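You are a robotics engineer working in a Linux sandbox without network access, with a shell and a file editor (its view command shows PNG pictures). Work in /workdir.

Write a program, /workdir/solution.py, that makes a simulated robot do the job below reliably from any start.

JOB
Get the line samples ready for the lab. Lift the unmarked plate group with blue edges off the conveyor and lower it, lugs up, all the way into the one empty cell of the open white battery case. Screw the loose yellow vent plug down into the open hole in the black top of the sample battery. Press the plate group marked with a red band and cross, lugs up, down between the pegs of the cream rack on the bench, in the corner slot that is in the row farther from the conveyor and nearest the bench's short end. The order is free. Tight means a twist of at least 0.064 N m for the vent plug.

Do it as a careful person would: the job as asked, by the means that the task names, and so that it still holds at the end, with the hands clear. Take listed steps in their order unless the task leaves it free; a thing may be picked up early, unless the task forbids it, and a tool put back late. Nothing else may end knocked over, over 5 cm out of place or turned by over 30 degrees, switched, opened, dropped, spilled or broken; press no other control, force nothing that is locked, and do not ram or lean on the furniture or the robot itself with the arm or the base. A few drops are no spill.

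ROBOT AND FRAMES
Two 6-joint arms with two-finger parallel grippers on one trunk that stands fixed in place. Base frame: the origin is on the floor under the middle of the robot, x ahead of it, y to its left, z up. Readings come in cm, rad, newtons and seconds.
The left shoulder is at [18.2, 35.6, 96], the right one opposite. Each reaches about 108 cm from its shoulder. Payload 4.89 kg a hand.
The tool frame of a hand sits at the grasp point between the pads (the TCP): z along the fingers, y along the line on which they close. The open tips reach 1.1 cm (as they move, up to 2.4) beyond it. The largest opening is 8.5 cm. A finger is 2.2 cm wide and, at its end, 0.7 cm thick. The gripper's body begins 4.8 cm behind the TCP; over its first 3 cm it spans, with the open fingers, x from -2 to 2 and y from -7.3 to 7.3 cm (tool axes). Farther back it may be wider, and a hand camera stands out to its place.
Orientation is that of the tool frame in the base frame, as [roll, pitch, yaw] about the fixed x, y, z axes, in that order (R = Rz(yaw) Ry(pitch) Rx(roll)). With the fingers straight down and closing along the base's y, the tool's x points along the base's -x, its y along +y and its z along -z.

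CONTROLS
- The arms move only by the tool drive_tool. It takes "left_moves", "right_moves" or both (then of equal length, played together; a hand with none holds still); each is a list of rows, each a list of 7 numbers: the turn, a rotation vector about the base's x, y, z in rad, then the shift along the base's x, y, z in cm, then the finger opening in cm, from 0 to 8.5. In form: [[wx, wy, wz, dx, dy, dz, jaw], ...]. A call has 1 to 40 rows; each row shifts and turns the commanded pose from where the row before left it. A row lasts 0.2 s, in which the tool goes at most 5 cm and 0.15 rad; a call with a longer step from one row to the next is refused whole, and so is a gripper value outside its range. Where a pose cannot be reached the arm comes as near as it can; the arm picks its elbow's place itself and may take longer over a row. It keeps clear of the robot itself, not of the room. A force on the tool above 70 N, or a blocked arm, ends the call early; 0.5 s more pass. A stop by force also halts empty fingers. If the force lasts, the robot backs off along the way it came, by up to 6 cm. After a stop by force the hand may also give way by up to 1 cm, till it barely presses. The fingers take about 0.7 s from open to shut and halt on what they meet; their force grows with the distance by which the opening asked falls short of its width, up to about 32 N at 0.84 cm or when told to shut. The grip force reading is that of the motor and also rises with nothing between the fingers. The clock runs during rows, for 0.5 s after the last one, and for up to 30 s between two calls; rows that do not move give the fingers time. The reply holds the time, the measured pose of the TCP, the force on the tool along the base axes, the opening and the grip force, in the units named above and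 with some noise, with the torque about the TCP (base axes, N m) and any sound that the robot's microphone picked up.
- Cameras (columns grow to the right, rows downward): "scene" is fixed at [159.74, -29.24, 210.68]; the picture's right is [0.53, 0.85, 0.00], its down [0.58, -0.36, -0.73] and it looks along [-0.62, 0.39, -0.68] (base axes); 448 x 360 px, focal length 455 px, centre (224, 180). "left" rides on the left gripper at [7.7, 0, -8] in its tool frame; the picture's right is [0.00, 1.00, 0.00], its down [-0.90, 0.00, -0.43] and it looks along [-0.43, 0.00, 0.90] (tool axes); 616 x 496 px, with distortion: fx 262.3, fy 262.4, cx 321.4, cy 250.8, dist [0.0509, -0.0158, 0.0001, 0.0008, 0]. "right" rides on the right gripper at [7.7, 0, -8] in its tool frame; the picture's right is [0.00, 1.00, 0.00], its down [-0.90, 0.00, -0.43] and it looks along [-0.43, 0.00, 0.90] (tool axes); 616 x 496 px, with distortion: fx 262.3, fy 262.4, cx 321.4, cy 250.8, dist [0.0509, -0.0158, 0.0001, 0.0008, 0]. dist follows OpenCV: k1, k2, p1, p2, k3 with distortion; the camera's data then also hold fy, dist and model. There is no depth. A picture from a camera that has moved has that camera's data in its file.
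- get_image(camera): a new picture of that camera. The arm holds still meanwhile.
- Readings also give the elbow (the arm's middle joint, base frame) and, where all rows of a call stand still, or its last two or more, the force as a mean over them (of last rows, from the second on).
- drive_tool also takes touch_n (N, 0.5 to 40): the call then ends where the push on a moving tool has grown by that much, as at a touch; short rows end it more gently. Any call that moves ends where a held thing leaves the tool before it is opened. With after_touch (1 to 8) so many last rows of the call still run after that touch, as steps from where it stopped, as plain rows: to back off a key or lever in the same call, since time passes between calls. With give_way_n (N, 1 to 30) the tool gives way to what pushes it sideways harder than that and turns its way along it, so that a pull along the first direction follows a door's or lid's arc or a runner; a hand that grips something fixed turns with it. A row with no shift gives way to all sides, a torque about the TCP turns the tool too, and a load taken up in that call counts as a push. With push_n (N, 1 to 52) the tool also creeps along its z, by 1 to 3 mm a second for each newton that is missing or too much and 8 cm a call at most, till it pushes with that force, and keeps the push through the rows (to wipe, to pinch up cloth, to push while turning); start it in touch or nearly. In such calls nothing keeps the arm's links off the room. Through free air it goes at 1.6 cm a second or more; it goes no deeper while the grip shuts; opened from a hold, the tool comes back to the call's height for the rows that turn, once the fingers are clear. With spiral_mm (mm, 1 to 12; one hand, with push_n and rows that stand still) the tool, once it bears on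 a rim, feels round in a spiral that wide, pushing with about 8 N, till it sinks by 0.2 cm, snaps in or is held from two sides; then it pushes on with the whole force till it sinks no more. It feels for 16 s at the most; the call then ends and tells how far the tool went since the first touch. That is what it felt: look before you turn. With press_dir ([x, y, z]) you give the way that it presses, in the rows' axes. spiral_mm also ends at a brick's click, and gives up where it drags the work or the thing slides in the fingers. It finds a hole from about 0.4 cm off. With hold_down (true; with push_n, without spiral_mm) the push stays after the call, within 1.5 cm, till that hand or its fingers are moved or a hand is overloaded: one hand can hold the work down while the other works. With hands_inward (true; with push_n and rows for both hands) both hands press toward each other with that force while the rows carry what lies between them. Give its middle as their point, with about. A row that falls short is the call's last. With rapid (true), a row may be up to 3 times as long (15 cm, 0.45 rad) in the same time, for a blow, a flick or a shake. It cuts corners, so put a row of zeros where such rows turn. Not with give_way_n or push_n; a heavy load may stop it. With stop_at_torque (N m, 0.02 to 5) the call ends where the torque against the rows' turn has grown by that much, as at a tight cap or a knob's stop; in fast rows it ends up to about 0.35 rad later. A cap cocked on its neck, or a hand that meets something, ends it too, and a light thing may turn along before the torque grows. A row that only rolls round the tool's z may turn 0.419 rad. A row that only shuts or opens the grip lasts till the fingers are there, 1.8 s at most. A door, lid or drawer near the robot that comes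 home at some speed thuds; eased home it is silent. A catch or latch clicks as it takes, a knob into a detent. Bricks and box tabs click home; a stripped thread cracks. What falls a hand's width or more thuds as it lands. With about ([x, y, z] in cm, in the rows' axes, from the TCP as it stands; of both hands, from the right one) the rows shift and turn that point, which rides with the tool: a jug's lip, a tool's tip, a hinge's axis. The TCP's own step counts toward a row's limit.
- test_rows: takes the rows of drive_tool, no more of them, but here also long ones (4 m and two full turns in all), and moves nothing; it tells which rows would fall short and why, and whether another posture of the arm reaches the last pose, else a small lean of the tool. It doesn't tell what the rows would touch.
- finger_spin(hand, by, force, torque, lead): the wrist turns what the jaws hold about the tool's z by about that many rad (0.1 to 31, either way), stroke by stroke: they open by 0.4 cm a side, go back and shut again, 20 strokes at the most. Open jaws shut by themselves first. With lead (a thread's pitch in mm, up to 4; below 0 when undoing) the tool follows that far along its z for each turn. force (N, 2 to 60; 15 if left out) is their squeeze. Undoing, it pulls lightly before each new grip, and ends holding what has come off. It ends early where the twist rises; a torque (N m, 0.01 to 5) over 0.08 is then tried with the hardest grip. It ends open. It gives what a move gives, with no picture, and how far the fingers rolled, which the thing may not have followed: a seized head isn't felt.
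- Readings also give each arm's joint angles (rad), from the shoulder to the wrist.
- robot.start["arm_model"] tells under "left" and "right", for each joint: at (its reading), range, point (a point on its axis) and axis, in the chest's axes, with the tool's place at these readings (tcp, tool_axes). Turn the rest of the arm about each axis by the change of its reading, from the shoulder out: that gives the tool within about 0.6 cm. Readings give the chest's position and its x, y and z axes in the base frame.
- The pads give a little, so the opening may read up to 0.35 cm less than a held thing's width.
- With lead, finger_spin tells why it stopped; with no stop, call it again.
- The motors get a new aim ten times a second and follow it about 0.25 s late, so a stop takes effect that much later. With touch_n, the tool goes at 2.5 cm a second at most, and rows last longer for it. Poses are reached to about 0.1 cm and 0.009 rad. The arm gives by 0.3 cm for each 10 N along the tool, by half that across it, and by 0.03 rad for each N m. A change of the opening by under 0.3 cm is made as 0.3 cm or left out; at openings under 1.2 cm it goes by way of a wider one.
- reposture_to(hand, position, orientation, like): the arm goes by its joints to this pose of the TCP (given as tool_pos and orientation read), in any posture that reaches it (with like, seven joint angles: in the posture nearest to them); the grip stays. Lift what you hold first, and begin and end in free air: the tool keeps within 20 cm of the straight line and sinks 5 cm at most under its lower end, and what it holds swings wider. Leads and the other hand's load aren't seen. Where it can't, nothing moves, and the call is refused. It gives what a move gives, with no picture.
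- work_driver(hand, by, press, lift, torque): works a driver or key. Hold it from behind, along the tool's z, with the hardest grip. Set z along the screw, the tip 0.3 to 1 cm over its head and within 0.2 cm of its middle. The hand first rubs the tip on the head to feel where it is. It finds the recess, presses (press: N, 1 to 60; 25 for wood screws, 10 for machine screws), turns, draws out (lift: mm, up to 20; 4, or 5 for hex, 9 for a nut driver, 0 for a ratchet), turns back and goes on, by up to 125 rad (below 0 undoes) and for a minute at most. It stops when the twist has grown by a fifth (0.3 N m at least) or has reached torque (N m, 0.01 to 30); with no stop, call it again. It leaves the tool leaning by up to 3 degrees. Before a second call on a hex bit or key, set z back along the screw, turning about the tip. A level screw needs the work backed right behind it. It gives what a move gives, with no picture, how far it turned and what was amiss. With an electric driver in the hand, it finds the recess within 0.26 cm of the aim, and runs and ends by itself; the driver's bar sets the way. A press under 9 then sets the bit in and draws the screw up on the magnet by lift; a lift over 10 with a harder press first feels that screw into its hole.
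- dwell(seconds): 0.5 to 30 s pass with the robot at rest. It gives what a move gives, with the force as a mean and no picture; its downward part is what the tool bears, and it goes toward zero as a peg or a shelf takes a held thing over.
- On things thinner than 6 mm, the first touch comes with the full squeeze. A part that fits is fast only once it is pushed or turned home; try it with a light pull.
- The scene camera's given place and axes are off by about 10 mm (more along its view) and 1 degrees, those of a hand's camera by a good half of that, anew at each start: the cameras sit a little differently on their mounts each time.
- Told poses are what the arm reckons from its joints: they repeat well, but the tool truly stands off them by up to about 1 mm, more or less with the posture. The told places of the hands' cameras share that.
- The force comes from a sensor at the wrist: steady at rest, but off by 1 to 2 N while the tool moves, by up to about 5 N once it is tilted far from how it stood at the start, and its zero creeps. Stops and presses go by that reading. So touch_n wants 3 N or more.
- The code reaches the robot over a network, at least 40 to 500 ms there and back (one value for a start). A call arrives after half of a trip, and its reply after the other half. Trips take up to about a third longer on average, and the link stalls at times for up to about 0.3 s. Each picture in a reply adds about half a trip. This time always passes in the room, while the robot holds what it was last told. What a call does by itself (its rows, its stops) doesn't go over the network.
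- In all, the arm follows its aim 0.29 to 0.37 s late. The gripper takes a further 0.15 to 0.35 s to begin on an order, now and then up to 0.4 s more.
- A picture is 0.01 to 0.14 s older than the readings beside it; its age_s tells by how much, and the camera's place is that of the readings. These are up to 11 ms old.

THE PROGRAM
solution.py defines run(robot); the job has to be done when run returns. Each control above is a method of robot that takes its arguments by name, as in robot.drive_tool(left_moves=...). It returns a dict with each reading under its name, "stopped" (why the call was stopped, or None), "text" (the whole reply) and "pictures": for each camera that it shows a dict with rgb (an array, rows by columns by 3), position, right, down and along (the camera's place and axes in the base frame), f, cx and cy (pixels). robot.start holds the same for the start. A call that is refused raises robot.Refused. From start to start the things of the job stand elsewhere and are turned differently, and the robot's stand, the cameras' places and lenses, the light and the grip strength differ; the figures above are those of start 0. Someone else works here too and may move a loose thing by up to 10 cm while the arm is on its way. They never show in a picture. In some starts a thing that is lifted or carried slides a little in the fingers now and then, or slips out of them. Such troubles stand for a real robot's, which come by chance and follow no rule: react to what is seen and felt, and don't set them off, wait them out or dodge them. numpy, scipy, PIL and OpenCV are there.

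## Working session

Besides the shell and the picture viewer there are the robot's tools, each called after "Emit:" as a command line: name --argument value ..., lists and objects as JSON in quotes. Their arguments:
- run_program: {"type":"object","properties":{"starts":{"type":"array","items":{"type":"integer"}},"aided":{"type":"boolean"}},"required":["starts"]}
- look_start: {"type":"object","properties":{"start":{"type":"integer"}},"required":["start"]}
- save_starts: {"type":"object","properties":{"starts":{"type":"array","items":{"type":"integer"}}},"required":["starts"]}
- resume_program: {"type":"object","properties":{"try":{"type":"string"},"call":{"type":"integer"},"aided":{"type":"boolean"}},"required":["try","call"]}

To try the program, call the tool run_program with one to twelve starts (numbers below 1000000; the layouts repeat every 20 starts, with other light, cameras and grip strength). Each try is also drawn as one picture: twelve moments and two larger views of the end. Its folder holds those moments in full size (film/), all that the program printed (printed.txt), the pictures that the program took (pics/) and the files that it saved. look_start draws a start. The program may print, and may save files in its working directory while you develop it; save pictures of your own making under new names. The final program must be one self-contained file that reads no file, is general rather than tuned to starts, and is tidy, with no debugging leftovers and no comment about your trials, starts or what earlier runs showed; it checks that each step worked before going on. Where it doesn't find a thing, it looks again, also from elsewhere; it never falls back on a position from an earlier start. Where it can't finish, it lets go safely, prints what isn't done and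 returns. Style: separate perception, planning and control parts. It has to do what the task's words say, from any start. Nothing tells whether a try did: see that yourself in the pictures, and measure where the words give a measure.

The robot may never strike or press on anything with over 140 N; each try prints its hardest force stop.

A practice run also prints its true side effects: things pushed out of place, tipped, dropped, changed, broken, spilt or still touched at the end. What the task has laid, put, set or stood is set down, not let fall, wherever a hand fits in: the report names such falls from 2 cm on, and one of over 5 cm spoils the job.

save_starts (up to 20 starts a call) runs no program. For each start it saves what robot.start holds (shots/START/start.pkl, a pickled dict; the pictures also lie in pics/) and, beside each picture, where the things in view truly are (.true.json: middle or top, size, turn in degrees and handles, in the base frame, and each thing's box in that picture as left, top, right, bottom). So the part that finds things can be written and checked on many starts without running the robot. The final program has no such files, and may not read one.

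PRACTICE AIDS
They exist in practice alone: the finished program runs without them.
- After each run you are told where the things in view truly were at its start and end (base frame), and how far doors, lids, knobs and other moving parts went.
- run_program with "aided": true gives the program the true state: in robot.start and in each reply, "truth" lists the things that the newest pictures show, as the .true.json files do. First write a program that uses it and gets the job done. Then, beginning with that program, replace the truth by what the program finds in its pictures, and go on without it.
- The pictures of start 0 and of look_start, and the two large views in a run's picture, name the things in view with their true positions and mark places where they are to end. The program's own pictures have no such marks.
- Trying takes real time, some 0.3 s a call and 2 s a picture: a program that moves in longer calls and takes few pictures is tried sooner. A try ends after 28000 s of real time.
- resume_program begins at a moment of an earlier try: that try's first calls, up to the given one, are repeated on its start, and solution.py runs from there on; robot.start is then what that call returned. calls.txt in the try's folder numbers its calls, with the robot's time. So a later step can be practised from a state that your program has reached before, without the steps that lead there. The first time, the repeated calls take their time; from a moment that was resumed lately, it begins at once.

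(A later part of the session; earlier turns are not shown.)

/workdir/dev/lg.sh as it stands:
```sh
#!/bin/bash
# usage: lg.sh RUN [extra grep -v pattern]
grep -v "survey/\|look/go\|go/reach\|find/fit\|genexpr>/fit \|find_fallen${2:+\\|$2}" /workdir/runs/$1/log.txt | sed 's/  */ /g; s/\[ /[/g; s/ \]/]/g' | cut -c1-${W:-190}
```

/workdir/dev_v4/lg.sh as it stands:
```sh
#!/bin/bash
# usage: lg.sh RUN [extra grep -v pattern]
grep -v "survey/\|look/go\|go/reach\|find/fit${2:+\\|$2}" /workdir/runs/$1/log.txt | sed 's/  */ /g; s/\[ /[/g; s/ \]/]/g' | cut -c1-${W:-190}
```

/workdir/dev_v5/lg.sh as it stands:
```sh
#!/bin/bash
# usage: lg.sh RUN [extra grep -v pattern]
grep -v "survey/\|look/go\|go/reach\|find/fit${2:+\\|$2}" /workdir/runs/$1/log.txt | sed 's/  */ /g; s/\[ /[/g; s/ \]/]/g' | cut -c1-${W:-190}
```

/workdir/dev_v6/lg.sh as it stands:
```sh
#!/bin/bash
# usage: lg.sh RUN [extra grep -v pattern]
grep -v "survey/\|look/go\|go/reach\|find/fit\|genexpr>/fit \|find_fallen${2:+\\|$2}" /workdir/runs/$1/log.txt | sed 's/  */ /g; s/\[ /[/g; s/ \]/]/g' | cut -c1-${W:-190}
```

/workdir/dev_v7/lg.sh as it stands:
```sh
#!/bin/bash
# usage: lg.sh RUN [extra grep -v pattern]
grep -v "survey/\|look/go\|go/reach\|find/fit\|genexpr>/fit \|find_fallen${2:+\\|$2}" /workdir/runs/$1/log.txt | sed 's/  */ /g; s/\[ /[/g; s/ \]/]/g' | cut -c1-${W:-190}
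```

```bash
cd /workdir; W=185 dev/lg.sh 037_start109 "screw/\|work/screw\|let_go\|recover/grip\|recover/move\|find_fallen\|/fit/\|<genexpr>" | awk '/#/ || /PRINT/ || /fit_held/ || /confirm/ || /refit/' | sed -n 1,150p | sed 's/ T \[[^]]*\]//; s/stopped in row/STOP/; s/(right hand): the held thing.*//' 
```

```text
 fit refit/fit [12, 13] [76.96 -25.88 90.] 144.3 pitch -0.0 moved [-0. 0.02 0.] 0.61/0.50/401 ERR dry sampl [-0.03 -0.05 0.05] 0.3 tilt 0
 fit refit/fit [14, 15] [66.46 -8.46 90.] 0.0 pitch -0.0 moved [-0.06 0. 0.] 0.93/0.93/48 ERR vent plug [-0.04 0.04 0.] -45.0 tilt 0
 fit confirm/fit [16] [66.39 -8.53 90.] 0.0 pitch -0.0 moved [-0.07 -0.07 0.] 0.87/0.87/24 ERR vent plug [-0.11 -0.03 0.] -45.0 tilt 0
#39 90 r take/meets/shift [66.1 -8.56 92.89] 9/24.9 F [1.4 0.9 -0.6] g 4.74 0.0 {'touch_n': 6} 
#40 93 r bring/take/grip [66.1 -8.56 92.9] 9/24.9 F [0.5 0.8 -0.8] g 2.66 21.2 
#41 98 r bring/lift/move [66.03 -8.57 113.69] 9/25.2 F [0.5 0.8 -1.3] g 2.66 21.4 
PRINT Trying to screw the vent plug into the sample battery: the right hand STOP 4 
 fit refit/fit [22, 23] [76.99 -25.87 90.] 144.4 pitch -0.0 moved [-0.02 -0.02 0.] 0.64/0.56/369 ERR dry sampl [-0.06 -0.07 0.05] 0.4 tilt 0
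 fit refit/fit [24, 25] [61.36 -12.42 91.53] 180.0 pitch -0.0 moved [0. -0.02 0.22] 0.92/0.92/48 ERR vent plug [-0.06 -0.02 0.07] 19.0 tilt 180
 fit confirm/fit [26] [61.16 -12.5 91.56] 180.0 pitch -0.0 moved [0.2 -0.09 -0.03] 0.85/0.85/24 ERR vent plug [0.14 -0.1 0.04] 19.0 tilt 180
#69 158 r take/meets/shift [60.08 -12.79 92.65] 15/44.8 F [0.8 0.7 -2.3] g 4.66 0.0 {'touch_n': 6} 
#70 160 r shift/take/grip [60.07 -12.8 92.65] 15/44.9 F [0.5 0.7 -1.4] g 2.66 20.8 
#71 162 r shift/lift/move [60.08 -12.75 99.66] 15/45.2 F [0.7 0.6 -3.] g 2.66 21.0 
#75 176 r shift/meets/shift [54.33 -12.57 92.61] -90/-45.1 F [1. 0.9 -2.5] g 2.63 20.7 {'touch_n': 4.0} TOUCH
#76 178 r shift/meets/shift [54.33 -12.58 92.61] -90/-45.1 F [0.8 0.8 -1.6] g 2.63 20.7 {'touch_n': 4.0} TOUCH
 fit refit/fit [32, 33] [54.61 -10.08 91.43] 141.3 pitch 57.3 moved [-0.08 -0. 0.19] 0.81/0.81/48 ERR vent plug [-0.03 0.02 0.08] -38.7 tilt 90
 fit confirm/fit [34] [54.63 -10.3 91.45] 141.3 pitch 57.3 moved [-0.02 0.02 0.22] 0.90/0.90/24 ERR vent plug [-0.05 0.04 0.3] -38.7 tilt 90
#96 227 r take/meets/shift [54.65 -11.81 93.06] 91/30.2 F [0.1 0.4 -1.5] g 4.66 0.0 {'touch_n': 6} 
#97 229 r shift/take/grip [54.65 -11.81 93.06] 91/30.1 F [0.2 0.7 -1.4] g 2.66 21.3 
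#98 232 r shift/lift/move [54.58 -11.86 100.07] 91/30.1 F [-0.1 0.9 -1.7] g 2.66 20.8 
#102 245 r shift/meets/shift [61.08 -7.78 93.39] 180/-18.2 F [0.3 0.8 0.7] g 2.66 21.0 {'touch_n': 4.0} TOUCH
#103 246 r shift/meets/shift [61.08 -7.78 93.39] 180/-18.2 F [0.2 0.4 1.] g 2.66 21.0 {'touch_n': 4.0} TOUCH
 fit refit/fit [40, 41] [60.93 -7.77 91.54] 180.0 pitch -0.0 moved [0. 0. 0.17] 0.93/0.93/48 ERR vent plug [-0.03 0.03 0.06] 38.0 tilt 180
 fit confirm/fit [42] [60.76 -7.88 91.56] 180.0 pitch -0.0 moved [0.18 -0.11 -0.02] 0.86/0.86/24 ERR vent plug [0.14 -0.08 0.04] 38.0 tilt 180
#123 296 r take/meets/shift [59.71 -8.5 92.61] 30/44.8 F [0.5 0.7 -2.3] g 4.74 0.1 {'touch_n': 6} 
#124 298 r shift/take/grip [59.72 -8.5 92.62] 30/44.8 F [0.4 0.6 -2.5] g 2.66 20.9 
#125 300 r shift/lift/move [59.83 -8.46 99.7] 30/44.7 F [0.5 0.8 -3.] g 2.66 20.4 
#129 315 r shift/meets/shift [54.3 -12.54 92.67] -90/-45.1 F [0.7 0.6 -2.5] g 2.63 20.9 {'touch_n': 4.0} TOUCH
#130 316 r shift/meets/shift [54.31 -12.54 92.64] -90/-45.1 F [0.3 0.8 -2.] g 2.63 21.0 {'touch_n': 4.0} TOUCH
 fit refit/fit [48, 49] [54.02 -10. 91.41] 118.9 pitch 57.3 moved [-0.06 0. 0.17] 0.83/0.83/48 ERR vent plug [-0.01 0.02 0.1] 28.9 tilt 90
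 fit confirm/fit [50] [54.04 -10.27 91.41] 118.9 pitch 57.3 moved [-0. 0.02 0.27] 0.90/0.90/24 ERR vent plug [-0.01 0.04 0.37] 28.9 tilt 90
#151 366 r take/meets/shift [54.06 -11.73 93.03] 90/30.0 F [0.3 1.2 -1.1] g 4.66 0.0 {'touch_n': 6} 
#152 368 r shift/take/grip [54.07 -11.73 93.04] 90/30.0 F [0.4 0.8 -1.] g 2.66 20.9 
#153 371 r shift/lift/move [53.94 -11.77 100.04] 90/30.0 F [0.2 0.8 -2.3] g 2.66 20.9 
#156 383 r shift/meets/shift [54.88 -10.67 93.32] -0/-17.9 F [-0.7 0.4 1.2] g 2.66 20.7 {'touch_n': 4.0} TOUCH
#157 384 r shift/meets/shift [54.88 -10.67 93.32] -0/-17.9 F [-0.6 0.1 1.1] g 2.66 20.9 {'touch_n': 4.0} TOUCH
PRINT Trying to screw the vent plug into the sample battery: no grip reaches the loose vent plug as it stands or lies.
 fit refit/fit [56, 57] [76.96 -25.88 90.] 144.3 pitch -0.0 moved [0.02 0.02 0.] 0.63/0.54/369 ERR dry sampl [-0.04 -0.05 0.05] 0.3 tilt 0
 fit refit/fit [58, 59] [54.82 -10.59 91.54] 180.0 pitch -0.0 moved [0. 0. 0.17] 0.90/0.90/48 ERR vent plug [-0.02 0.01 0.06] -39.0 tilt 180
 fit confirm/fit [60] [54.78 -10.59 91.61] 180.0 pitch -0.0 moved [0.04 0. -0.07] 0.94/0.94/24 ERR vent plug [0.02 0.01 -0.01] -39.0 tilt 180
#184 444 r take/meets/shift [54.75 -12.01 92.63] -90/-45.1 F [0.2 0.7 -2.3] g 4.74 0.1 {'touch_n': 6} 
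#185 446 r shift/take/grip [54.75 -12.01 92.65] -90/-45.1 F [0. 0.5 -2.1] g 2.66 20.2 
#186 448 r shift/lift/move [54.81 -11.86 99.61] -90/-44.8 F [-0.4 1.4 -3.2] g 2.66 21.1 
#190 463 r shift/meets/shift [59.91 -8.7 92.62] 30/45.0 F [1.2 1. -2.3] g 2.66 21.0 {'touch_n': 4.0} TOUCH
#191 464 r shift/meets/shift [59.91 -8.71 92.62] 30/45.0 F [0.8 0.8 -2.2] g 2.66 21.0 {'touch_n': 4.0} TOUCH
 fit refit/fit [66, 67] [60.97 -8.2 91.22] 0.0 pitch 57.3 moved [0.18 -0.02 0.03] 0.89/0.89/48 ERR vent plug [0.18 0.05 0.1] -30.0 tilt 90
 fit confirm/fit [68] [60.77 -8.29 91.59] 0.0 pitch 57.3 moved [-0.37 0.02 -0.22] 0.89/0.89/24 ERR vent plug [-0.19 0.08 -0.12] -30.0 tilt 90
#210 507 r take/meets/shift [61.94 -8.21 93.11] 30/0.3 F [0. 0.9 0.] g 4.66 0.0 {'touch_n': 6} 
#211 510 r shift/take/grip [61.94 -8.21 93.11] 30/0.3 F [0.2 1. 0.] g 2.66 20.3 
#212 512 r shift/lift/move [61.84 -8.26 100.05] 30/-0.2 F [0.6 0.9 0.6] g 2.66 20.6 
#214 520 r shift/meets/shift [60.31 -8.4 92.73] 30/48.2 F [0.9 0.1 -2.4] g 2.66 20.9 {'touch_n': 4.0} TOUCH
#215 521 r shift/meets/shift [60.31 -8.4 92.73] 30/48.2 F [1. 0. -2.] g 2.66 20.7 {'touch_n': 4.0} TOUCH
 fit refit/fit [74, 75] [60.7 -8.1 90.04] 0.0 pitch -0.0 moved [0. -0.02 0.] 0.93/0.93/48 ERR vent plug [0. -0. 0.04] 32.0 tilt 0
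 fit confirm/fit [76] [60.72 -8.12 90.12] 0.0 pitch -0.0 moved [0.02 -0.02 0.08] 0.92/0.92/24 ERR vent plug [0.02 -0.02 0.12] 32.0 tilt 0
#234 562 r take/meets/shift [60.69 -8.09 92.61] 82/-0.0 F [0.1 1. 0.2] g 4.66 0.1 {'touch_n': 6} 
#235 564 r bring/take/grip [60.68 -8.08 92.63] 82/-0.1 F [0.5 1.2 0.3] g 2.66 20.6 
#236 570 r bring/lift/move [60.69 -8.08 113.56] 82/-0.1 F [-0.4 0.7 -0.4] g 2.66 21.0 
 fit confirm/fit [77] [77.03 -25.93 90.] 144.0 pitch -0.0 moved [-0.09 -0. 0.] 0.62/0.58/107 ERR dry sampl [-0.12 -0.05 0.05] -0.0 tilt 0
#240 577 r bring/reach/move [84.85 -34.33 111.81] 40/0.0 F [0.4 0.7 -0.2] g 2.66 20.9 
#241 580 r bring/meets/shift [84.86 -34.32 110.36] 40/-0.0 F [0.7 1.2 0.6] g 2.66 20.5 {'touch_n': 4} TOUCH
#242 582 r bring/meets/shift [84.86 -34.33 110.36] 40/0.1 F [0.6 1.6 1.4] g 2.66 20.7 {'touch_n': 4} TOUCH
 fit refit/fit [78, 79] [76.95 -25.89 90.] 144.4 pitch -0.0 moved [-0. 0.02 0.] 0.68/0.63/370 ERR dry sampl [-0.04 -0.03 0.05] 0.4 tilt 0
 fit refit/fit [80, 81] [101.39 -5.59 90.] 45.3 pitch -0.0 moved [-0.06 0.06 0.] 0.60/0.41/289 
 fit refit/fit [82, 83] [46.71 -5.62 90.] 45.0 pitch -0.0 moved [0. 0. 0.] 0.73/0.65/282 ERR red-cross [0.06 0.05 0.05] 0.0 tilt 0
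 fit confirm/fit [84] [46.69 -5.7 90.] 45.0 pitch -0.0 moved [-0.07 -0.04 0.] 0.69/0.62/136 ERR red-cross [-0.01 0.01 0.05] 0.0 tilt 0
#278 675 r take/meets/shift [46.95 -5.4 101.01] 45/19.9 F [1. 1. -0.6] g 6.99 0.1 {'touch_n': 6} 
#279 678 r work/take/grip [46.94 -5.4 101.01] 45/19.8 F [0.2 0.4 -0.8] g 3.92 20.5 
#280 680 r work/lift/move [46.92 -5.36 110.56] 45/20.0 F [1.2 0.8 -13.9] g 3.92 20.1 
 fit cross_pegs/fit_held [85] [81.45 0.09 98.91] 45.3 pitch -2.0 moved [0.17 -0.03 -0.66] 0.84/0.63/212 ERR red-cross [0.05 -0.04 0.06] 0.3 tilt 2
 fit cross_pegs/fit_held [85] [81.45 0.08 98.9] 45.3 pitch -2.0 moved [0.2 -0.04 0.33] 0.84/0.60/212 ERR red-cross [0.05 -0.05 0.05] 0.3 tilt 2
 fit cross_pegs/fit_held [85] [81.48 0.1 98.67] 45.3 pitch -2.3 moved [0.27 -0.04 1.09] 0.81/0.27/212 ERR red-cross [0.04 -0.05 -0.18] 0.3 tilt 2
 fit cross_pegs/fit_held [85] [81.64 0.26 95.55] 45.3 pitch -2.8 moved [0.4 -0.04 -1.04] 0.61/0.00/222 
#285 693 r cross_pegs/reach/move [81.47 0.39 108.07] 45/18.2 F [0.4 0.7 -12.3] g 3.81 20.4 
#286 697 r cross_pegs/meets/shift [86.42 -4.65 107.99] 45/18.2 F [0.3 1.2 -12.6] g 3.81 20.7 {'touch_n': 4} 
#287 698 r enter/reach/move [86.49 -4.57 107.99] 45/18.2 F [0.7 1.4 -12.8] g 3.81 20.9 
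#288 701 r enter/meets/shift [86.52 -4.54 106.25] 45/18.1 F [0.2 0.9 -12.3] g 3.81 20.5 {'touch_n': 3.5} TOUCH
#289 702 r enter/meets/shift [86.51 -4.57 106.23] 45/18.1 F [-0.7 0.5 -10.6] g 3.81 20.3 {'touch_n': 3.5} TOUCH
#290 704 r work/enter/shift [86.51 -4.6 107.18] 45/18.1 F [0.3 0.8 -13.1] g 3.81 20.5 
#291 706 r enter/reach/move [86.26 -4.35 107.24] 45/18.0 F [1.8 -0.7 -12.5] g 3.81 20.6 
#292 707 r enter/meets/shift [86.26 -4.32 106.72] 45/18.1 F [1.3 0.1 -13.2] g 3.81 20.4 {'touch_n': 3.5} TOUCH
#293 708 r enter/meets/shift [86.25 -4.34 106.7] 45/18.2 F [1.8 0.3 -12.1] g 3.81 20.5 {'touch_n': 3.5} TOUCH
#294 710 r work/enter/shift [86.24 -4.33 107.63] 45/18.1 F [0.7 0.7 -13.2] g 3.81 21.0 
#295 711 r enter/reach/move [86.66 -4.75 107.7] 45/18.1 F [0.6 1.2 -12.8] g 3.81 21.1 
#296 712 r enter/meets/shift [86.66 -4.82 107.57] 45/18.0 F [0.3 0.6 -10.9] g 3.81 20.2 {'touch_n': 3.5} TOUCH
#297 714 r enter/meets/shift [86.67 -4.82 107.55] 45/18.0 F [-0.1 0.9 -12.] g 3.81 21.0 {'touch_n': 3.5} TOUCH
#298 715 r work/enter/shift [86.69 -4.8 108.51] 45/18.5 F [0.6 1. -13.3] g 3.81 21.3 
#299 716 r enter/reach/move [86.68 -4.39 108.49] 45/18.0 F [0.5 0.4 -13.2] g 3.81 20.8 
#300 719 r enter/meets/shift [86.68 -4.42 106.29] 45/18.0 F [0. 0.5 -10.7] g 3.81 20.4 {'touch_n': 3.5} TOUCH
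#301 720 r enter/meets/shift [86.63 -4.4 106.25] 45/18.0 F [-0.3 0.8 -10.4] g 3.81 20.9 {'touch_n': 3.5} TOUCH
#302 722 r work/enter/shift [86.7 -4.35 107.21] 45/17.9 F [0.5 1.2 -13.2] g 3.81 20.4 
#303 723 r enter/reach/move [86.21 -4.82 107.28] 45/18.3 F [0.8 1.3 -13.5] g 3.81 20.1 
#304 725 r enter/meets/shift [86.25 -4.83 106.12] 45/18.3 F [0.5 0.7 -12.9] g 3.81 20.9 {'touch_n': 3.5} TOUCH
#305 726 r enter/meets/shift [86.21 -4.87 106.07] 45/18.3 F [0.6 1.2 -13.1] g 3.81 20.7 {'touch_n': 3.5} TOUCH
#306 728 r work/enter/shift [86.28 -4.87 107.07] 45/18.3 F [0. 0.8 -12.8] g 3.81 20.4 
#307 729 r enter/reach/move [86.46 -4.14 107.06] 45/18.3 F [0.4 -0.7 -12.7] g 3.81 20.8 
#308 730 r enter/meets/shift [86.44 -4.2 106.78] 45/18.5 F [0.6 0.2 -11.8] g 3.81 20.3 {'touch_n': 3.5} TOUCH
#309 732 r enter/meets/shift [86.4 -4.2 106.78] 45/18.5 F [1.3 0.6 -12.] g 3.81 20.5 {'touch_n': 3.5} TOUCH
#310 733 r work/enter/shift [86.49 -4.18 107.75] 45/18.5 F [0.8 -0.3 -13.] g 3.81 20.7 
#311 734 r enter/reach/move [86.83 -4.53 107.78] 45/17.9 F [0.7 1.6 -12.7] g 3.81 20.6 
#312 736 r enter/reach/move [86.92 -4.6 107.78] 45/18.3 F [-1.3 1.8 -13.1] g 3.81 20.5 
#313 738 r enter/meets/shift [86.9 -4.61 106.22] 45/18.3 F [0.2 1.1 -11.8] g 3.81 21.0 {'touch_n': 3.5} TOUCH
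#314 739 r enter/meets/shift [86.88 -4.63 106.2] 45/18.3 F [-0.7 0.8 -11.3] g 3.81 19.9 {'touch_n': 3.5} TOUCH
#315 741 r work/enter/shift [86.94 -4.57 107.14] 46/18.3 F [0. 2. -13.4] g 3.81 20.5 
#316 742 r enter/reach/move [86.07 -4.73 107.07] 45/18.4 F [1.4 0.6 -13.1] g 3.81 20.1 
#317 743 r enter/reach/move [86.08 -4.58 107.25] 45/18.4 F [1.2 0.7 -12.8] g 3.81 20.9 
#318 745 r enter/meets/shift [86.04 -4.62 106.78] 45/18.5 F [1.1 -0.3 -11.7] g 3.81 20.4 {'touch_n': 3.5} TOUCH
#319 746 r enter/meets/shift [86.04 -4.62 106.79] 45/18.4 F [0.8 -0.3 -11.4] g 3.81 21.0 {'touch_n': 3.5} TOUCH
#320 747 r work/enter/shift [86.08 -4.56 107.76] 45/18.4 F [1.3 0.2 -13.9] g 3.81 20.8 
#321 748 r enter/reach/move [86.41 -4.98 107.75] 46/18.2 F [0.3 1.3 -13.5] g 3.81 20.6 
#322 751 r enter/meets/shift [86.43 -5.01 106.12] 46/18.1 F [0.1 0.8 -11.8] g 3.81 20.5 {'touch_n': 3.5} TOUCH
#323 752 r enter/meets/shift [86.43 -5.03 106.1] 46/18.1 F [-0.8 0.5 -11.3] g 3.81 20.3 {'touch_n': 3.5} TOUCH
#324 754 r work/enter/shift [86.46 -5.03 106.97] 46/18.2 F [0.6 0.9 -12.9] g 3.81 20.2 
#325 755 r enter/reach/move [86.87 -4.16 107.02] 45/18.1 F [0.5 0.8 -12.7] g 3.81 20.6 
#326 756 r enter/meets/shift [86.83 -4.13 106.38] 45/18.2 F [0.5 1.4 -0.8] g 3.89 0.0 {'touch_n': 3.5} TOUCH
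#327 758 r enter/meets/shift [86.84 -4.14 106.37] 45/18.3 F [0.5 2. -0.8] g 3.81 20.8 {'touch_n': 3.5} TOUCH
#328 759 r work/enter/shift [86.94 -4.09 107.02] 45/18.3 F [0.4 2.5 -9.4] g 3.81 20.6 
#329 760 r enter/reach/move [86.1 -4.91 107.64] 45/18.9 F [5.2 5.9 -0.6] g 3.81 20.3 
#330 762 r enter/reach/move [86.11 -4.88 107.62] 46/18.6 F [6.5 10.7 8.1] g 3.81 20.9 
PRINT Trying to press the red-marked plate group into the rack: the right hand fell 0.6 cm short of its aim.
#332 765 r recover/back_off/move [86.33 -4.92 109.34] 45/17.4 F [0.8 0.8 -13.2] g 3.81 20.5 
#336 780 r recover/put_back/move [46.91 -5.47 104.12] 45/20.0 F [1. 1.1 -9.6] g 3.77 20.0 {'touch_n': 10} TOUCH
 fit refit/fit [86, 87] [47.21 -5.15 90.] 45.0 pitch -0.0 moved [0.69 -0.02 0.] 0.23/0.00/281 ERR red-cross [0.26 0.1 1.65] 0.0 tilt 90
 fit refit/fit [94, 95] [52.45 -0.03 95.89] -135.4 pitch -57.3 moved [0.04 -0.01 0.34] 0.63/0.51/199 ERR red-cross [-0.04 0. -0.03] -0.4 tilt 90
 fit confirm/fit [96] [52.16 0.3 95.93] -48.0 pitch -57.2 moved [0.02 0.44 -0.03] 0.79/0.73/62 ERR red-cross [-0.03 0.47 -0.06] -3.0 tilt 90
#362 850 r take/meets/shift [44.68 -7.82 95.5] -135/-70.3 F [-0.3 -0.8 -5.7] g 7.03 0.1 {'touch_n': 6} 
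#363 852 r work/take/grip [44.7 -7.8 95.5] -135/-70.2 F [-0.4 -0.8 -5.6] g 3.92 20.2 
#364 854 r work/lift/move [44.72 -7.78 99.2] -135/-69.7 F [0.7 0.6 -17.1] g 3.81 16.9 
PRINT Trying to press the red-marked plate group into the rack: the right hand STOP 6 
 fit refit/fit [102, 103] [53.56 -6.47 95.71] 33.1 pitch -57.3 moved [-0.07 -0.07 0.06] 0.60/0.47/217 ERR red-cross [-0.08 0.03 0.07] 39.1 tilt 90
 fit confirm/fit [104] [53.43 -6.02 95.98] -62.3 pitch -57.2 moved [0.24 0.42 -0.24] 0.79/0.76/64 ERR red-cross [-0.08 0.39 -0.17] 33.7 tilt 90
#386 924 r take/meets/shift [45.85 -14.28 95.65] -135/-69.1 F [0.1 -0.7 -5.5] g 7.03 0.0 {'touch_n': 6} 
#387 926 r work/take/grip [45.82 -14.3 95.66] -135/-69.3 F [-3.5 -3.9 -0.5] g 3.89 19.9 
#388 928 r work/lift/move [45.83 -14.28 99.24] -135/-69.3 F [0. 0.4 -13.8] g 3.81 20.9 
 fit cross_pegs/fit_held [105] [81.55 0.26 99.88] 45.4 pitch 10.9 moved [0.34 -0.08 0.27] 0.35/0.21/158 
 fit cross_pegs/fit_held [105] [80.77 -0.53 97.52] 45.4 pitch 12.6 moved [-0.46 -0.09 -1.29] 0.32/0.20/202 ERR red-cross [-1.81 -0.07 1.52] 0.4 tilt 38
 fit cross_pegs/fit_held [105] [80.87 -0.4 96.9] 45.4 pitch 12.6 moved [-0.37 -0.07 -0.88] 0.34/0.03/223 ERR red-cross [-1.5 -0.05 0.96] 0.4 tilt 38
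 fit cross_pegs/fit_held [105] [80.88 -0.37 96.89] 45.4 pitch 12.3 moved [-0.57 -0.06 0.09] 0.34/0.06/220 ERR red-cross [-1.51 -0.04 0.96] 0.4 tilt 38
 fit cross_pegs/fit_held [106, 107, 108] [81.22 -0.06 100.01] 45.4 pitch 6.7 moved [-0.08 -0.06 0.42] 0.13/0.00/788 
 fit cross_pegs/fit_held [106, 107, 108] [80.64 -0.66 97.65] 45.4 pitch 10.2 moved [-0.69 -0.07 -1.06] 0.15/0.00/868 ERR red-cross [-2.07 0. 1.84] 0.4 tilt 41
 fit cross_pegs/fit_held [106, 107, 108] [80.64 -0.67 97.67] 45.4 pitch 10.2 moved [-0.87 -0.07 -0.06] 0.14/0.00/912 ERR red-cross [-2.09 0. 1.86] 0.4 tilt 41
 fit cross_pegs/fit_held [106, 107, 108] [80.04 -1.24 96.32] 45.4 pitch 11.9 moved [-1.61 -0.05 -0.61] 0.15/0.00/883 ERR red-cross [-2.44 0.01 0.3] 0.4 tilt 41
PRINT Trying to press the red-marked plate group into the rack: the red-marked plate group does not show in the hand as it should.
PRINT Trying to put the red-marked plate group back: the right hand STOP 19 
 fit refit/fit [114, 115] [59.16 -8.85 89.96] 28.0 pitch 0.2 moved [-0.04 -0.04 0.06] 0.76/0.66/287 ERR red-cross [0.1 0.02 0.01] 0.0 tilt 0
 fit confirm/fit [116] [59.2 -8.78 90.09] 28.4 pitch -0.7 moved [0.07 0.04 0.13] 0.72/0.70/136 ERR red-cross [0.05 0.03 0.14] 0.4 tilt 0
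#421 1029 r take/meets/shift [59.51 -8.72 100.98] 28/19.4 F [0.5 1.1 -1.4] g 7.03 0.1 {'touch_n': 6} 
#422 1031 r work/take/grip [59.5 -8.69 100.99] 28/19.4 F [-0.2 2. -1.6] g 3.92 20.4 
#423 1034 r work/lift/move [59.46 -8.69 110.42] 28/19.9 F [0. 1. -14.5] g 3.92 20.3 
 fit cross_pegs/fit_held [117] [81.29 0.02 99.11] 45.2 pitch -1.9 moved [0.12 -0.08 -0.46] 0.83/0.61/210 ERR red-cross [0.04 -0.01 0.05] 0.2 tilt 2
 fit cross_pegs/fit_held [117] [81.26 -0.01 99.11] 45.2 pitch -1.6 moved [0.11 -0.08 0.54] 0.83/0.61/211 ERR red-cross [0.04 -0. 0.05] 0.2 tilt 2
```

```bash
cd /workdir; for r in 032_start84 032_start95 032_start87 032_start89 037_start102; do echo == $r; W=175 dev/lg.sh $r | grep "cross_pegs\|PRINT\|r enter\|r [a-z_]*/work/shift\| r work/shift" | sed 's/ T \[[^]]*\]//; s/fit cross_pegs.fit_held//' | awk '/ERR/ || !/moved/' | head -16; done; echo; W=175 dev/lg.sh 037_start109 | sed -n '/#423/,$p' | grep -v "reach/move\|enter/shift" | sed 's/ T \[[^]]*\]//' | sed -n 5,50p | cut -c1-150
```

```text
== 032_start84
#95 225 r cross_pegs/reach/move [77.67 3.45 107.11] -135/-14.5 F [-0.4 0.1 -12.3] g 3.83 32.5 
#96 229 r cross_pegs/meets/shift [82.68 -1.52 107.11] -135/-14.5 F [-0.8 -0.6 -12.5] g 3.83 32.8 {'touch_n': 4} 
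#97 230 r enter/reach/move [82.62 -1.44 107.11] -135/-14.5 F [-0.8 -0.5 -12.7] g 3.83 33.0 
#98 232 r enter/meets/shift [82.64 -1.47 104.27] -135/-14.5 F [-0.2 0. -12.1] g 3.83 32.6 {'touch_n': 3.5} 
#99 235 r work/shift [82.63 -1.41 101.84] -135/-14.7 F [-0.4 -1. -7.2] g 3.83 32.7 {'touch_n': 20} TOUCH
PRINT The job is done.
== 032_start95
PRINT Trying to press the red-marked plate group into the rack: the right hand stopped in row 7 (right hand): the held thing left the tool; the commanded pose is now the measu
#120 301 r cross_pegs/reach/move [77.48 3.24 109.02] -134/-33.9 F [0.7 0.4 -12.9] g 3.8 23.4 
#121 304 r cross_pegs/meets/shift [82.47 -1.68 109.05] -134/-34.0 F [1. 0.3 -13.2] g 3.8 23.4 {'touch_n': 4} 
#122 305 r enter/reach/move [82.44 -1.66 109.] -135/-34.3 F [0.8 0.3 -13.] g 3.8 23.3 
#123 308 r enter/meets/shift [82.49 -1.72 106.31] -135/-34.3 F [0.8 0.6 -12.5] g 3.8 23.9 {'touch_n': 3.5} 
#124 310 r work/shift [82.48 -1.7 103.55] -135/-34.5 F [1.3 0.1 -9.1] g 3.8 23.9 {'touch_n': 20} TOUCH
PRINT The job is done.
== 032_start87
#88 211 r cross_pegs/reach/move [81.4 0.24 107.48] 45/20.1 F [-1.2 -1.3 -12.7] g 3.93 40.2 
#89 215 r cross_pegs/meets/shift [86.43 -4.74 107.51] 45/20.1 F [-1.4 -0.4 -12.6] g 3.93 40.3 {'touch_n': 4} 
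#90 216 r enter/reach/move [86.38 -4.69 107.52] 45/20.1 F [-1.3 -0.6 -12.3] g 3.93 40.1 
#91 218 r enter/meets/shift [86.33 -4.7 104.67] 45/20.1 F [-1.3 -0.7 -12.8] g 3.93 40.0 {'touch_n': 3.5} 
#92 221 r work/shift [86.3 -4.77 101.78] 45/20.2 F [0.5 -0.1 -9.7] g 3.93 39.9 {'touch_n': 20} TOUCH
PRINT The job is done.
== 032_start89
#91 221 r cross_pegs/reach/move [81.61 0.14 107.56] 45/20.1 F [0.1 0.6 0.4] g 2.99 0.0 stopped in row 4 (right hand): the held thing left the tool; the co
PRINT Trying to press the red-marked plate group into the rack: the right hand stopped in row 4 (right hand): the held thing left the tool; the commanded pose is now the measu
PRINT Trying to put the red-marked plate group back: the right hand stopped in row 1 (right hand): the held thing left the tool; the commanded pose is now the measured one.
#117 297 r cross_pegs/reach/move [81.58 0.08 107.59] 45/19.6 F [0.3 0.6 -11.5] g 3.88 44.4 
#118 300 r cross_pegs/meets/shift [86.43 -4.8 107.62] 45/19.6 F [-0.2 1.5 -12.7] g 3.88 45.1 {'touch_n': 4} 
#119 301 r enter/reach/move [86.6 -4.86 107.59] 45/19.6 F [0. 1. -12.5] g 3.88 44.8 
#120 304 r enter/meets/shift [86.54 -4.86 104.79] 45/19.6 F [-0.2 0.5 -12.2] g 3.88 44.2 {'touch_n': 3.5} 
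#121 307 r work/shift [86.54 -4.87 101.93] 45/20.1 F [-0.1 -0.6 -8.6] g 3.88 44.5 {'touch_n': 20} TOUCH
PRINT The job is done.
== 037_start102
PRINT Trying to press the red-marked plate group into the rack: the right hand stopped in row 8 (right hand): the held thing left the tool; the commanded pose is now the measu
PRINT Trying to press the red-marked plate group into the rack: the right hand stopped in row 5 (right hand): the held thing left the tool; the commanded pose is now the measu
PRINT Trying to put the red-marked plate group back: the right hand stopped in row 1 (right hand): the held thing left the tool; the commanded pose is now the measured one.
  [44] [77.65 3.3 99.39] 45.2 pitch -0.5 moved [-0. -0.03 -0.23] 0.74/0.29/225 ERR red-cross [-0.17 -0.15 -0.06] 0.2 tilt 0
  [44] [77.65 3.3 99.59] 45.2 pitch -0.5 moved [0. -0.03 0.97] 0.76/0.53/224 ERR red-cross [-0.17 -0.16 0.14] 0.2 tilt 0
  [44] [77.72 3.37 97.92] 45.2 pitch -1.0 moved [0.1 -0.03 0.3] 0.67/0.00/226 ERR red-cross [-0.17 -0.15 -1.53] 0.2 tilt 0
  [44] [77.72 3.37 97.16] 45.2 pitch -1.0 moved [0.1 -0.02 0.53] 0.59/0.00/233 ERR red-cross [-0.19 -0.14 -2.29] 0.2 tilt 0
#145 383 r cross_pegs/reach/move [77.51 3.16 108.42] 45/19.7 F [2.6 -0.8 -11.2] g 3.81 25.4 
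#146 387 r cross_pegs/meets/shift [82.46 -1.73 108.37] 45/19.7 F [2.3 0.2 -11.6] g 3.81 25.9 {'touch_n': 4} 
#147 388 r enter/reach/move [82.44 -1.72 108.38] 45/19.5 F [2.7 -0.9 -12.1] g 3.81 26.0 
#148 391 r enter/meets/shift [82.45 -1.8 105.73] 45/19.4 F [3.3 -0.7 -12.2] g 3.81 25.9 {'touch_n': 3.5} 
#149 394 r work/shift [82.41 -1.83 102.93] 45/20.0 F [2.5 -1.2 -7.8] g 3.81 26.0 {'touch_n': 20} TOUCH
PRINT The job is done.

 fit cross_pegs/fit_held [117] [81.4 0.13 95.61] 45.2 pitch -2.2 moved [0.26 -0.08 -0.97] 0.63/0.01/226 
#429 1048 r cross_pegs/meets/shift [86.26 -4.3 107.66] 45/18.2 F [0.9 0.8 -8.5] g 3.81 20.3 {'touch_n': 4} TOUCH
#430 1049 r cross_pegs/meets/shift [86.44 -4.58 107.84] 45/18.3 F [-0.6 1.4 -12.8] g 3.81 20.5 {'touch_n': 4} 
#432 1052 r enter/meets/shift [86.48 -4.5 106.58] 46/17.8 F [0.4 0.4 -13.3] g 3.81 20.8 {'touch_n': 3.5} TOUCH
#433 1054 r enter/meets/shift [86.53 -4.51 106.56] 46/17.8 F [0.1 0.2 -12.5] g 3.81 20.5 {'touch_n': 3.5} TOUCH
#436 1058 r enter/meets/shift [86.25 -4.37 107.01] 45/18.5 F [0.7 0.1 -11.9] g 3.81 20.2 {'touch_n': 3.5} TOUCH
#437 1059 r enter/meets/shift [86.24 -4.38 107.01] 45/18.5 F [1.1 -0.1 -12.5] g 3.81 20.4 {'touch_n': 3.5} TOUCH
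#440 1064 r enter/meets/shift [86.7 -4.68 106.44] 45/18.4 F [-1. 0.9 -12.3] g 3.81 20.5 {'touch_n': 3.5} TOUCH
#441 1066 r enter/meets/shift [86.67 -4.68 106.41] 45/18.4 F [-0.2 0.7 -12.3] g 3.81 21.0 {'touch_n': 3.5} TOUCH
#444 1070 r enter/meets/shift [86.77 -4.31 106.46] 45/18.3 F [0.3 0.1 -12.2] g 3.81 20.9 {'touch_n': 3.5} TOUCH
#445 1071 r enter/meets/shift [86.76 -4.32 106.44] 45/18.4 F [-0.3 0. -11.8] g 3.81 20.8 {'touch_n': 3.5} TOUCH
#448 1076 r enter/meets/shift [86.23 -4.72 106.32] 45/18.1 F [-0.1 1. -13.] g 3.81 20.4 {'touch_n': 3.5} TOUCH
#449 1077 r enter/meets/shift [86.27 -4.74 106.28] 45/18.3 F [-0.5 0.4 -11.7] g 3.81 20.5 {'touch_n': 3.5} TOUCH
#452 1081 r enter/meets/shift [86.51 -4.15 107.17] 45/18.3 F [0.8 1.4 -12.5] g 3.81 20.8 {'touch_n': 3.5} TOUCH
#453 1083 r enter/meets/shift [86.52 -4.14 107.17] 45/18.2 F [0.8 0.7 -12.1] g 3.81 21.1 {'touch_n': 3.5} TOUCH
#456 1088 r enter/meets/shift [86.86 -4.53 106.43] 45/18.2 F [0.2 0.5 -12.8] g 3.81 20.9 {'touch_n': 3.5} TOUCH
#457 1089 r enter/meets/shift [86.85 -4.55 106.41] 45/18.2 F [-0.2 0.4 -12.6] g 3.81 21.1 {'touch_n': 3.5} TOUCH
#460 1093 r enter/meets/shift [86.11 -4.55 107.08] 45/18.2 F [0.6 0. -12.1] g 3.81 20.8 {'touch_n': 3.5} TOUCH
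#461 1094 r enter/meets/shift [86.07 -4.56 107.08] 45/18.2 F [0.7 0. -12.6] g 3.81 21.1 {'touch_n': 3.5} TOUCH
#465 1100 r enter/meets/shift [86.57 -4.98 106.27] 45/18.1 F [-0.3 1.2 -12.1] g 3.81 20.5 {'touch_n': 3.5} TOUCH
#466 1102 r enter/meets/shift [86.53 -5.01 106.24] 45/18.1 F [-0.4 0.7 -11.] g 3.81 20.9 {'touch_n': 3.5} TOUCH
#469 1106 r enter/meets/shift [86.81 -4.18 106.45] 45/18.2 F [0.1 0.5 -12.6] g 3.81 20.9 {'touch_n': 3.5} TOUCH
#470 1107 r enter/meets/shift [86.82 -4.19 106.45] 45/18.2 F [-0.3 0.5 -12.1] g 3.81 20.6 {'touch_n': 3.5} TOUCH
#473 1112 r enter/meets/shift [86.06 -4.96 106.16] 45/18.1 F [-0.1 1. -12.1] g 3.81 20.6 {'touch_n': 3.5} TOUCH
#474 1114 r enter/meets/shift [86.06 -4.98 106.11] 45/18.4 F [-1.8 -0.5 -9.5] g 3.81 20.4 {'touch_n': 3.5} TOUCH
PRINT Trying to press the red-marked plate group into the rack: the red-marked plate group does not go in.
#476 1117 r recover/grip [86. -4.94 107.07] 45/18.4 F [0.3 1.4 -13.7] g 3.81 20.3 
#477 1118 r recover/back_off/move [86.49 -4.46 110.05] 45/18.4 F [-0.1 1.2 -13.7] g 3.81 21.0 
PRINT Trying to put the red-marked plate group back: the right hand stopped in row 6 (right hand): the held thing left the tool; the commanded pose is
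#479 1125 r recover/let_go/grip [82.84 -6.12 123.17] 28/19.8 F [-0.2 0.8 -1.1] g 6.99 0.0 
#480 1127 r recover/move [78.04 -8.76 130.2] 28/19.9 F [0.1 0.6 -1.2] g 6.99 0.1 
PRINT Trying to press the red-marked plate group into the rack: the red-marked plate group was not found.
#538 1321 r recover/grip [50.28 -11.2 128.98] -115/-10.0 F [0.4 1.3 -0.4] g 8.47 0.1 
#539 1323 r recover/let_go/grip [50.27 -11.2 128.98] -115/-10.0 F [-0.1 1.4 -0.7] g 6.99 0.0 
 fit refit/fit [146, 147] [72.69 10.73 90.] 45.4 pitch -0.0 moved [0.06 0.16 0.] 0.86/0.77/530 ERR empty bat [-0.06 -0.04 0.] 0.4 tilt 0
 fit refit/fit [148, 149] [110.96 50.57 92.] 45.0 pitch -0.0 moved [-0.22 -0.05 0.] 0.82/0.80/298 ERR plate gro [-0.05 0.01 0.05] 0.0 tilt 0
 fit confirm/fit [150] [111.01 50.56 92.] 45.1 pitch -0.0 moved [0.02 -0.04 0.] 0.89/0.86/138 ERR plate gro [-0.03 -0.04 0.05] 0.1 tilt 0
#551 1347 l take/meets/shift [107.07 46.66 104.4] 46/57.8 F [-2.8 0. 4.8] g 7.03 0.0 {'touch_n': 6} 
#552 1349 l shift/take/grip [107.09 46.63 104.36] 46/57.8 F [-1.7 0.1 5.2] g 3.81 20.8 
#553 1353 l prepare/shift/move [103.36 42.9 104.73] 47/48.1 F [-0.8 2.4 1.5] g 3.81 20.7 {'touch_n': 30} 
#554 1356 l shift/let_go/grip [103.34 42.89 104.76] 46/48.0 F [-1.8 0.3 3.4] g 7.07 0.1 
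#555 1358 l let_go/back_off/move [103.34 42.91 109.32] 47/47.5 F [-2.4 0.6 4.] g 7.07 0.0 
 fit refit/fit [151, 152] [107.06 46.86 92.] 47.1 pitch -0.0 moved [-0.08 0.18 0.] 0.78/0.70/298 ERR plate gro [0.02 0.07 0.05] 0.1 tilt 0
 fit confirm/fit [153] [107.06 46.8 92.] 46.6 pitch -0.0 moved [-0.04 -0.04 0.] 0.86/0.82/110 ERR plate gro [-0.03 0.02 0.05] -0.4 tilt 0
#562 1368 l take/meets/shift [106.24 46.02 104.81] 47/52.0 F [-2.9 -0.1 4.2] g 7.07 0.0 {'touch_n': 6} 
#563 1370 l work/take/grip [106.25 46. 104.81] 47/52.0 F [-2.6 -0.3 4.] g 3.81 21.5 
```

```bash
cd /workdir; ls dev | head -100; wc -l dev/s[1-5]*.py; cat dev/b.sh; cat dev/ed.py
```

```text
b.sh
base.py
cal.py
col.py
data.py
dbg.py
e1.py
e10.py
e11.py
e12.py
e2.py
e3.py
e4.py
e5.py
e6.py
e7.py
e8.py
e9.py
ed.py
final_a.py
ik.py
kin.py
lg.sh
lint.py
mont.py
ortho.py
s1_geom.py
s2a_cam.py
s2b_fit.py
s2c_things.py
s2d_fallen.py
s3_plan.py
s3b_grips.py
s4_ctrl.py
s5a_place.py
s5b_job.py
sh.py
t1.py
t10.py
t11.py
t12.py
t13.py
t14.py
t15.py
t16.py
t17.py
t18.py
t19.py
t2.py
t20.py
t21.py
t22.py
t23.py
t24.py
t25.py
t26.py
t26b.py
t27.py
t28.py
t3.py
t30.py
t31.py
t32.py
t33.py
t34.py
t35.py
t36.py
t37.py
t38.py
t39.py
t4.py
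t40.py
t41.py
t42.py
t43.py
t5.py
t6.py
t7.py
t8.py
t9.py
tr.py
x1.py
x2.py
x3.py
x4.py
  158 dev/s1_geom.py
  149 dev/s2a_cam.py
  194 dev/s2b_fit.py
  217 dev/s2c_things.py
  105 dev/s2d_fallen.py
  187 dev/s3_plan.py
  320 dev/s3b_grips.py
   90 dev/s4_ctrl.py
  154 dev/s5a_place.py
  483 dev/s5b_job.py
 2057 total
#!/bin/bash
cd /workdir; cat dev/s[1-5]*.py dev/dbg.py $@ > solution.py; python -m pyflakes solution.py 2>/dev/null | head; python -c "import ast;ast.parse(open('solution.py').read())"
import glob
def sub(a,b):
    fs=[f for f in glob.glob('/workdir/dev/s[1-5]*.py') if a in open(f).read()]
    assert len(fs)==1 and open(fs[0]).read().count(a)==1,(fs,a)
    s=open(fs[0]).read(); open(fs[0],'w').write(s.replace(a,b))
def cut(a,z,b):
    fs=[f for f in glob.glob('/workdir/dev/s[1-5]*.py') if a in open(f).read()]
    assert len(fs)==1 and open(fs[0]).read().count(a)==1,(fs,a)
    s=open(fs[0]).read(); i=s.index(a); j=len(s) if z is None else s.index(z,i+1); open(fs[0],'w').write(s[:i]+b+s[j:])
```

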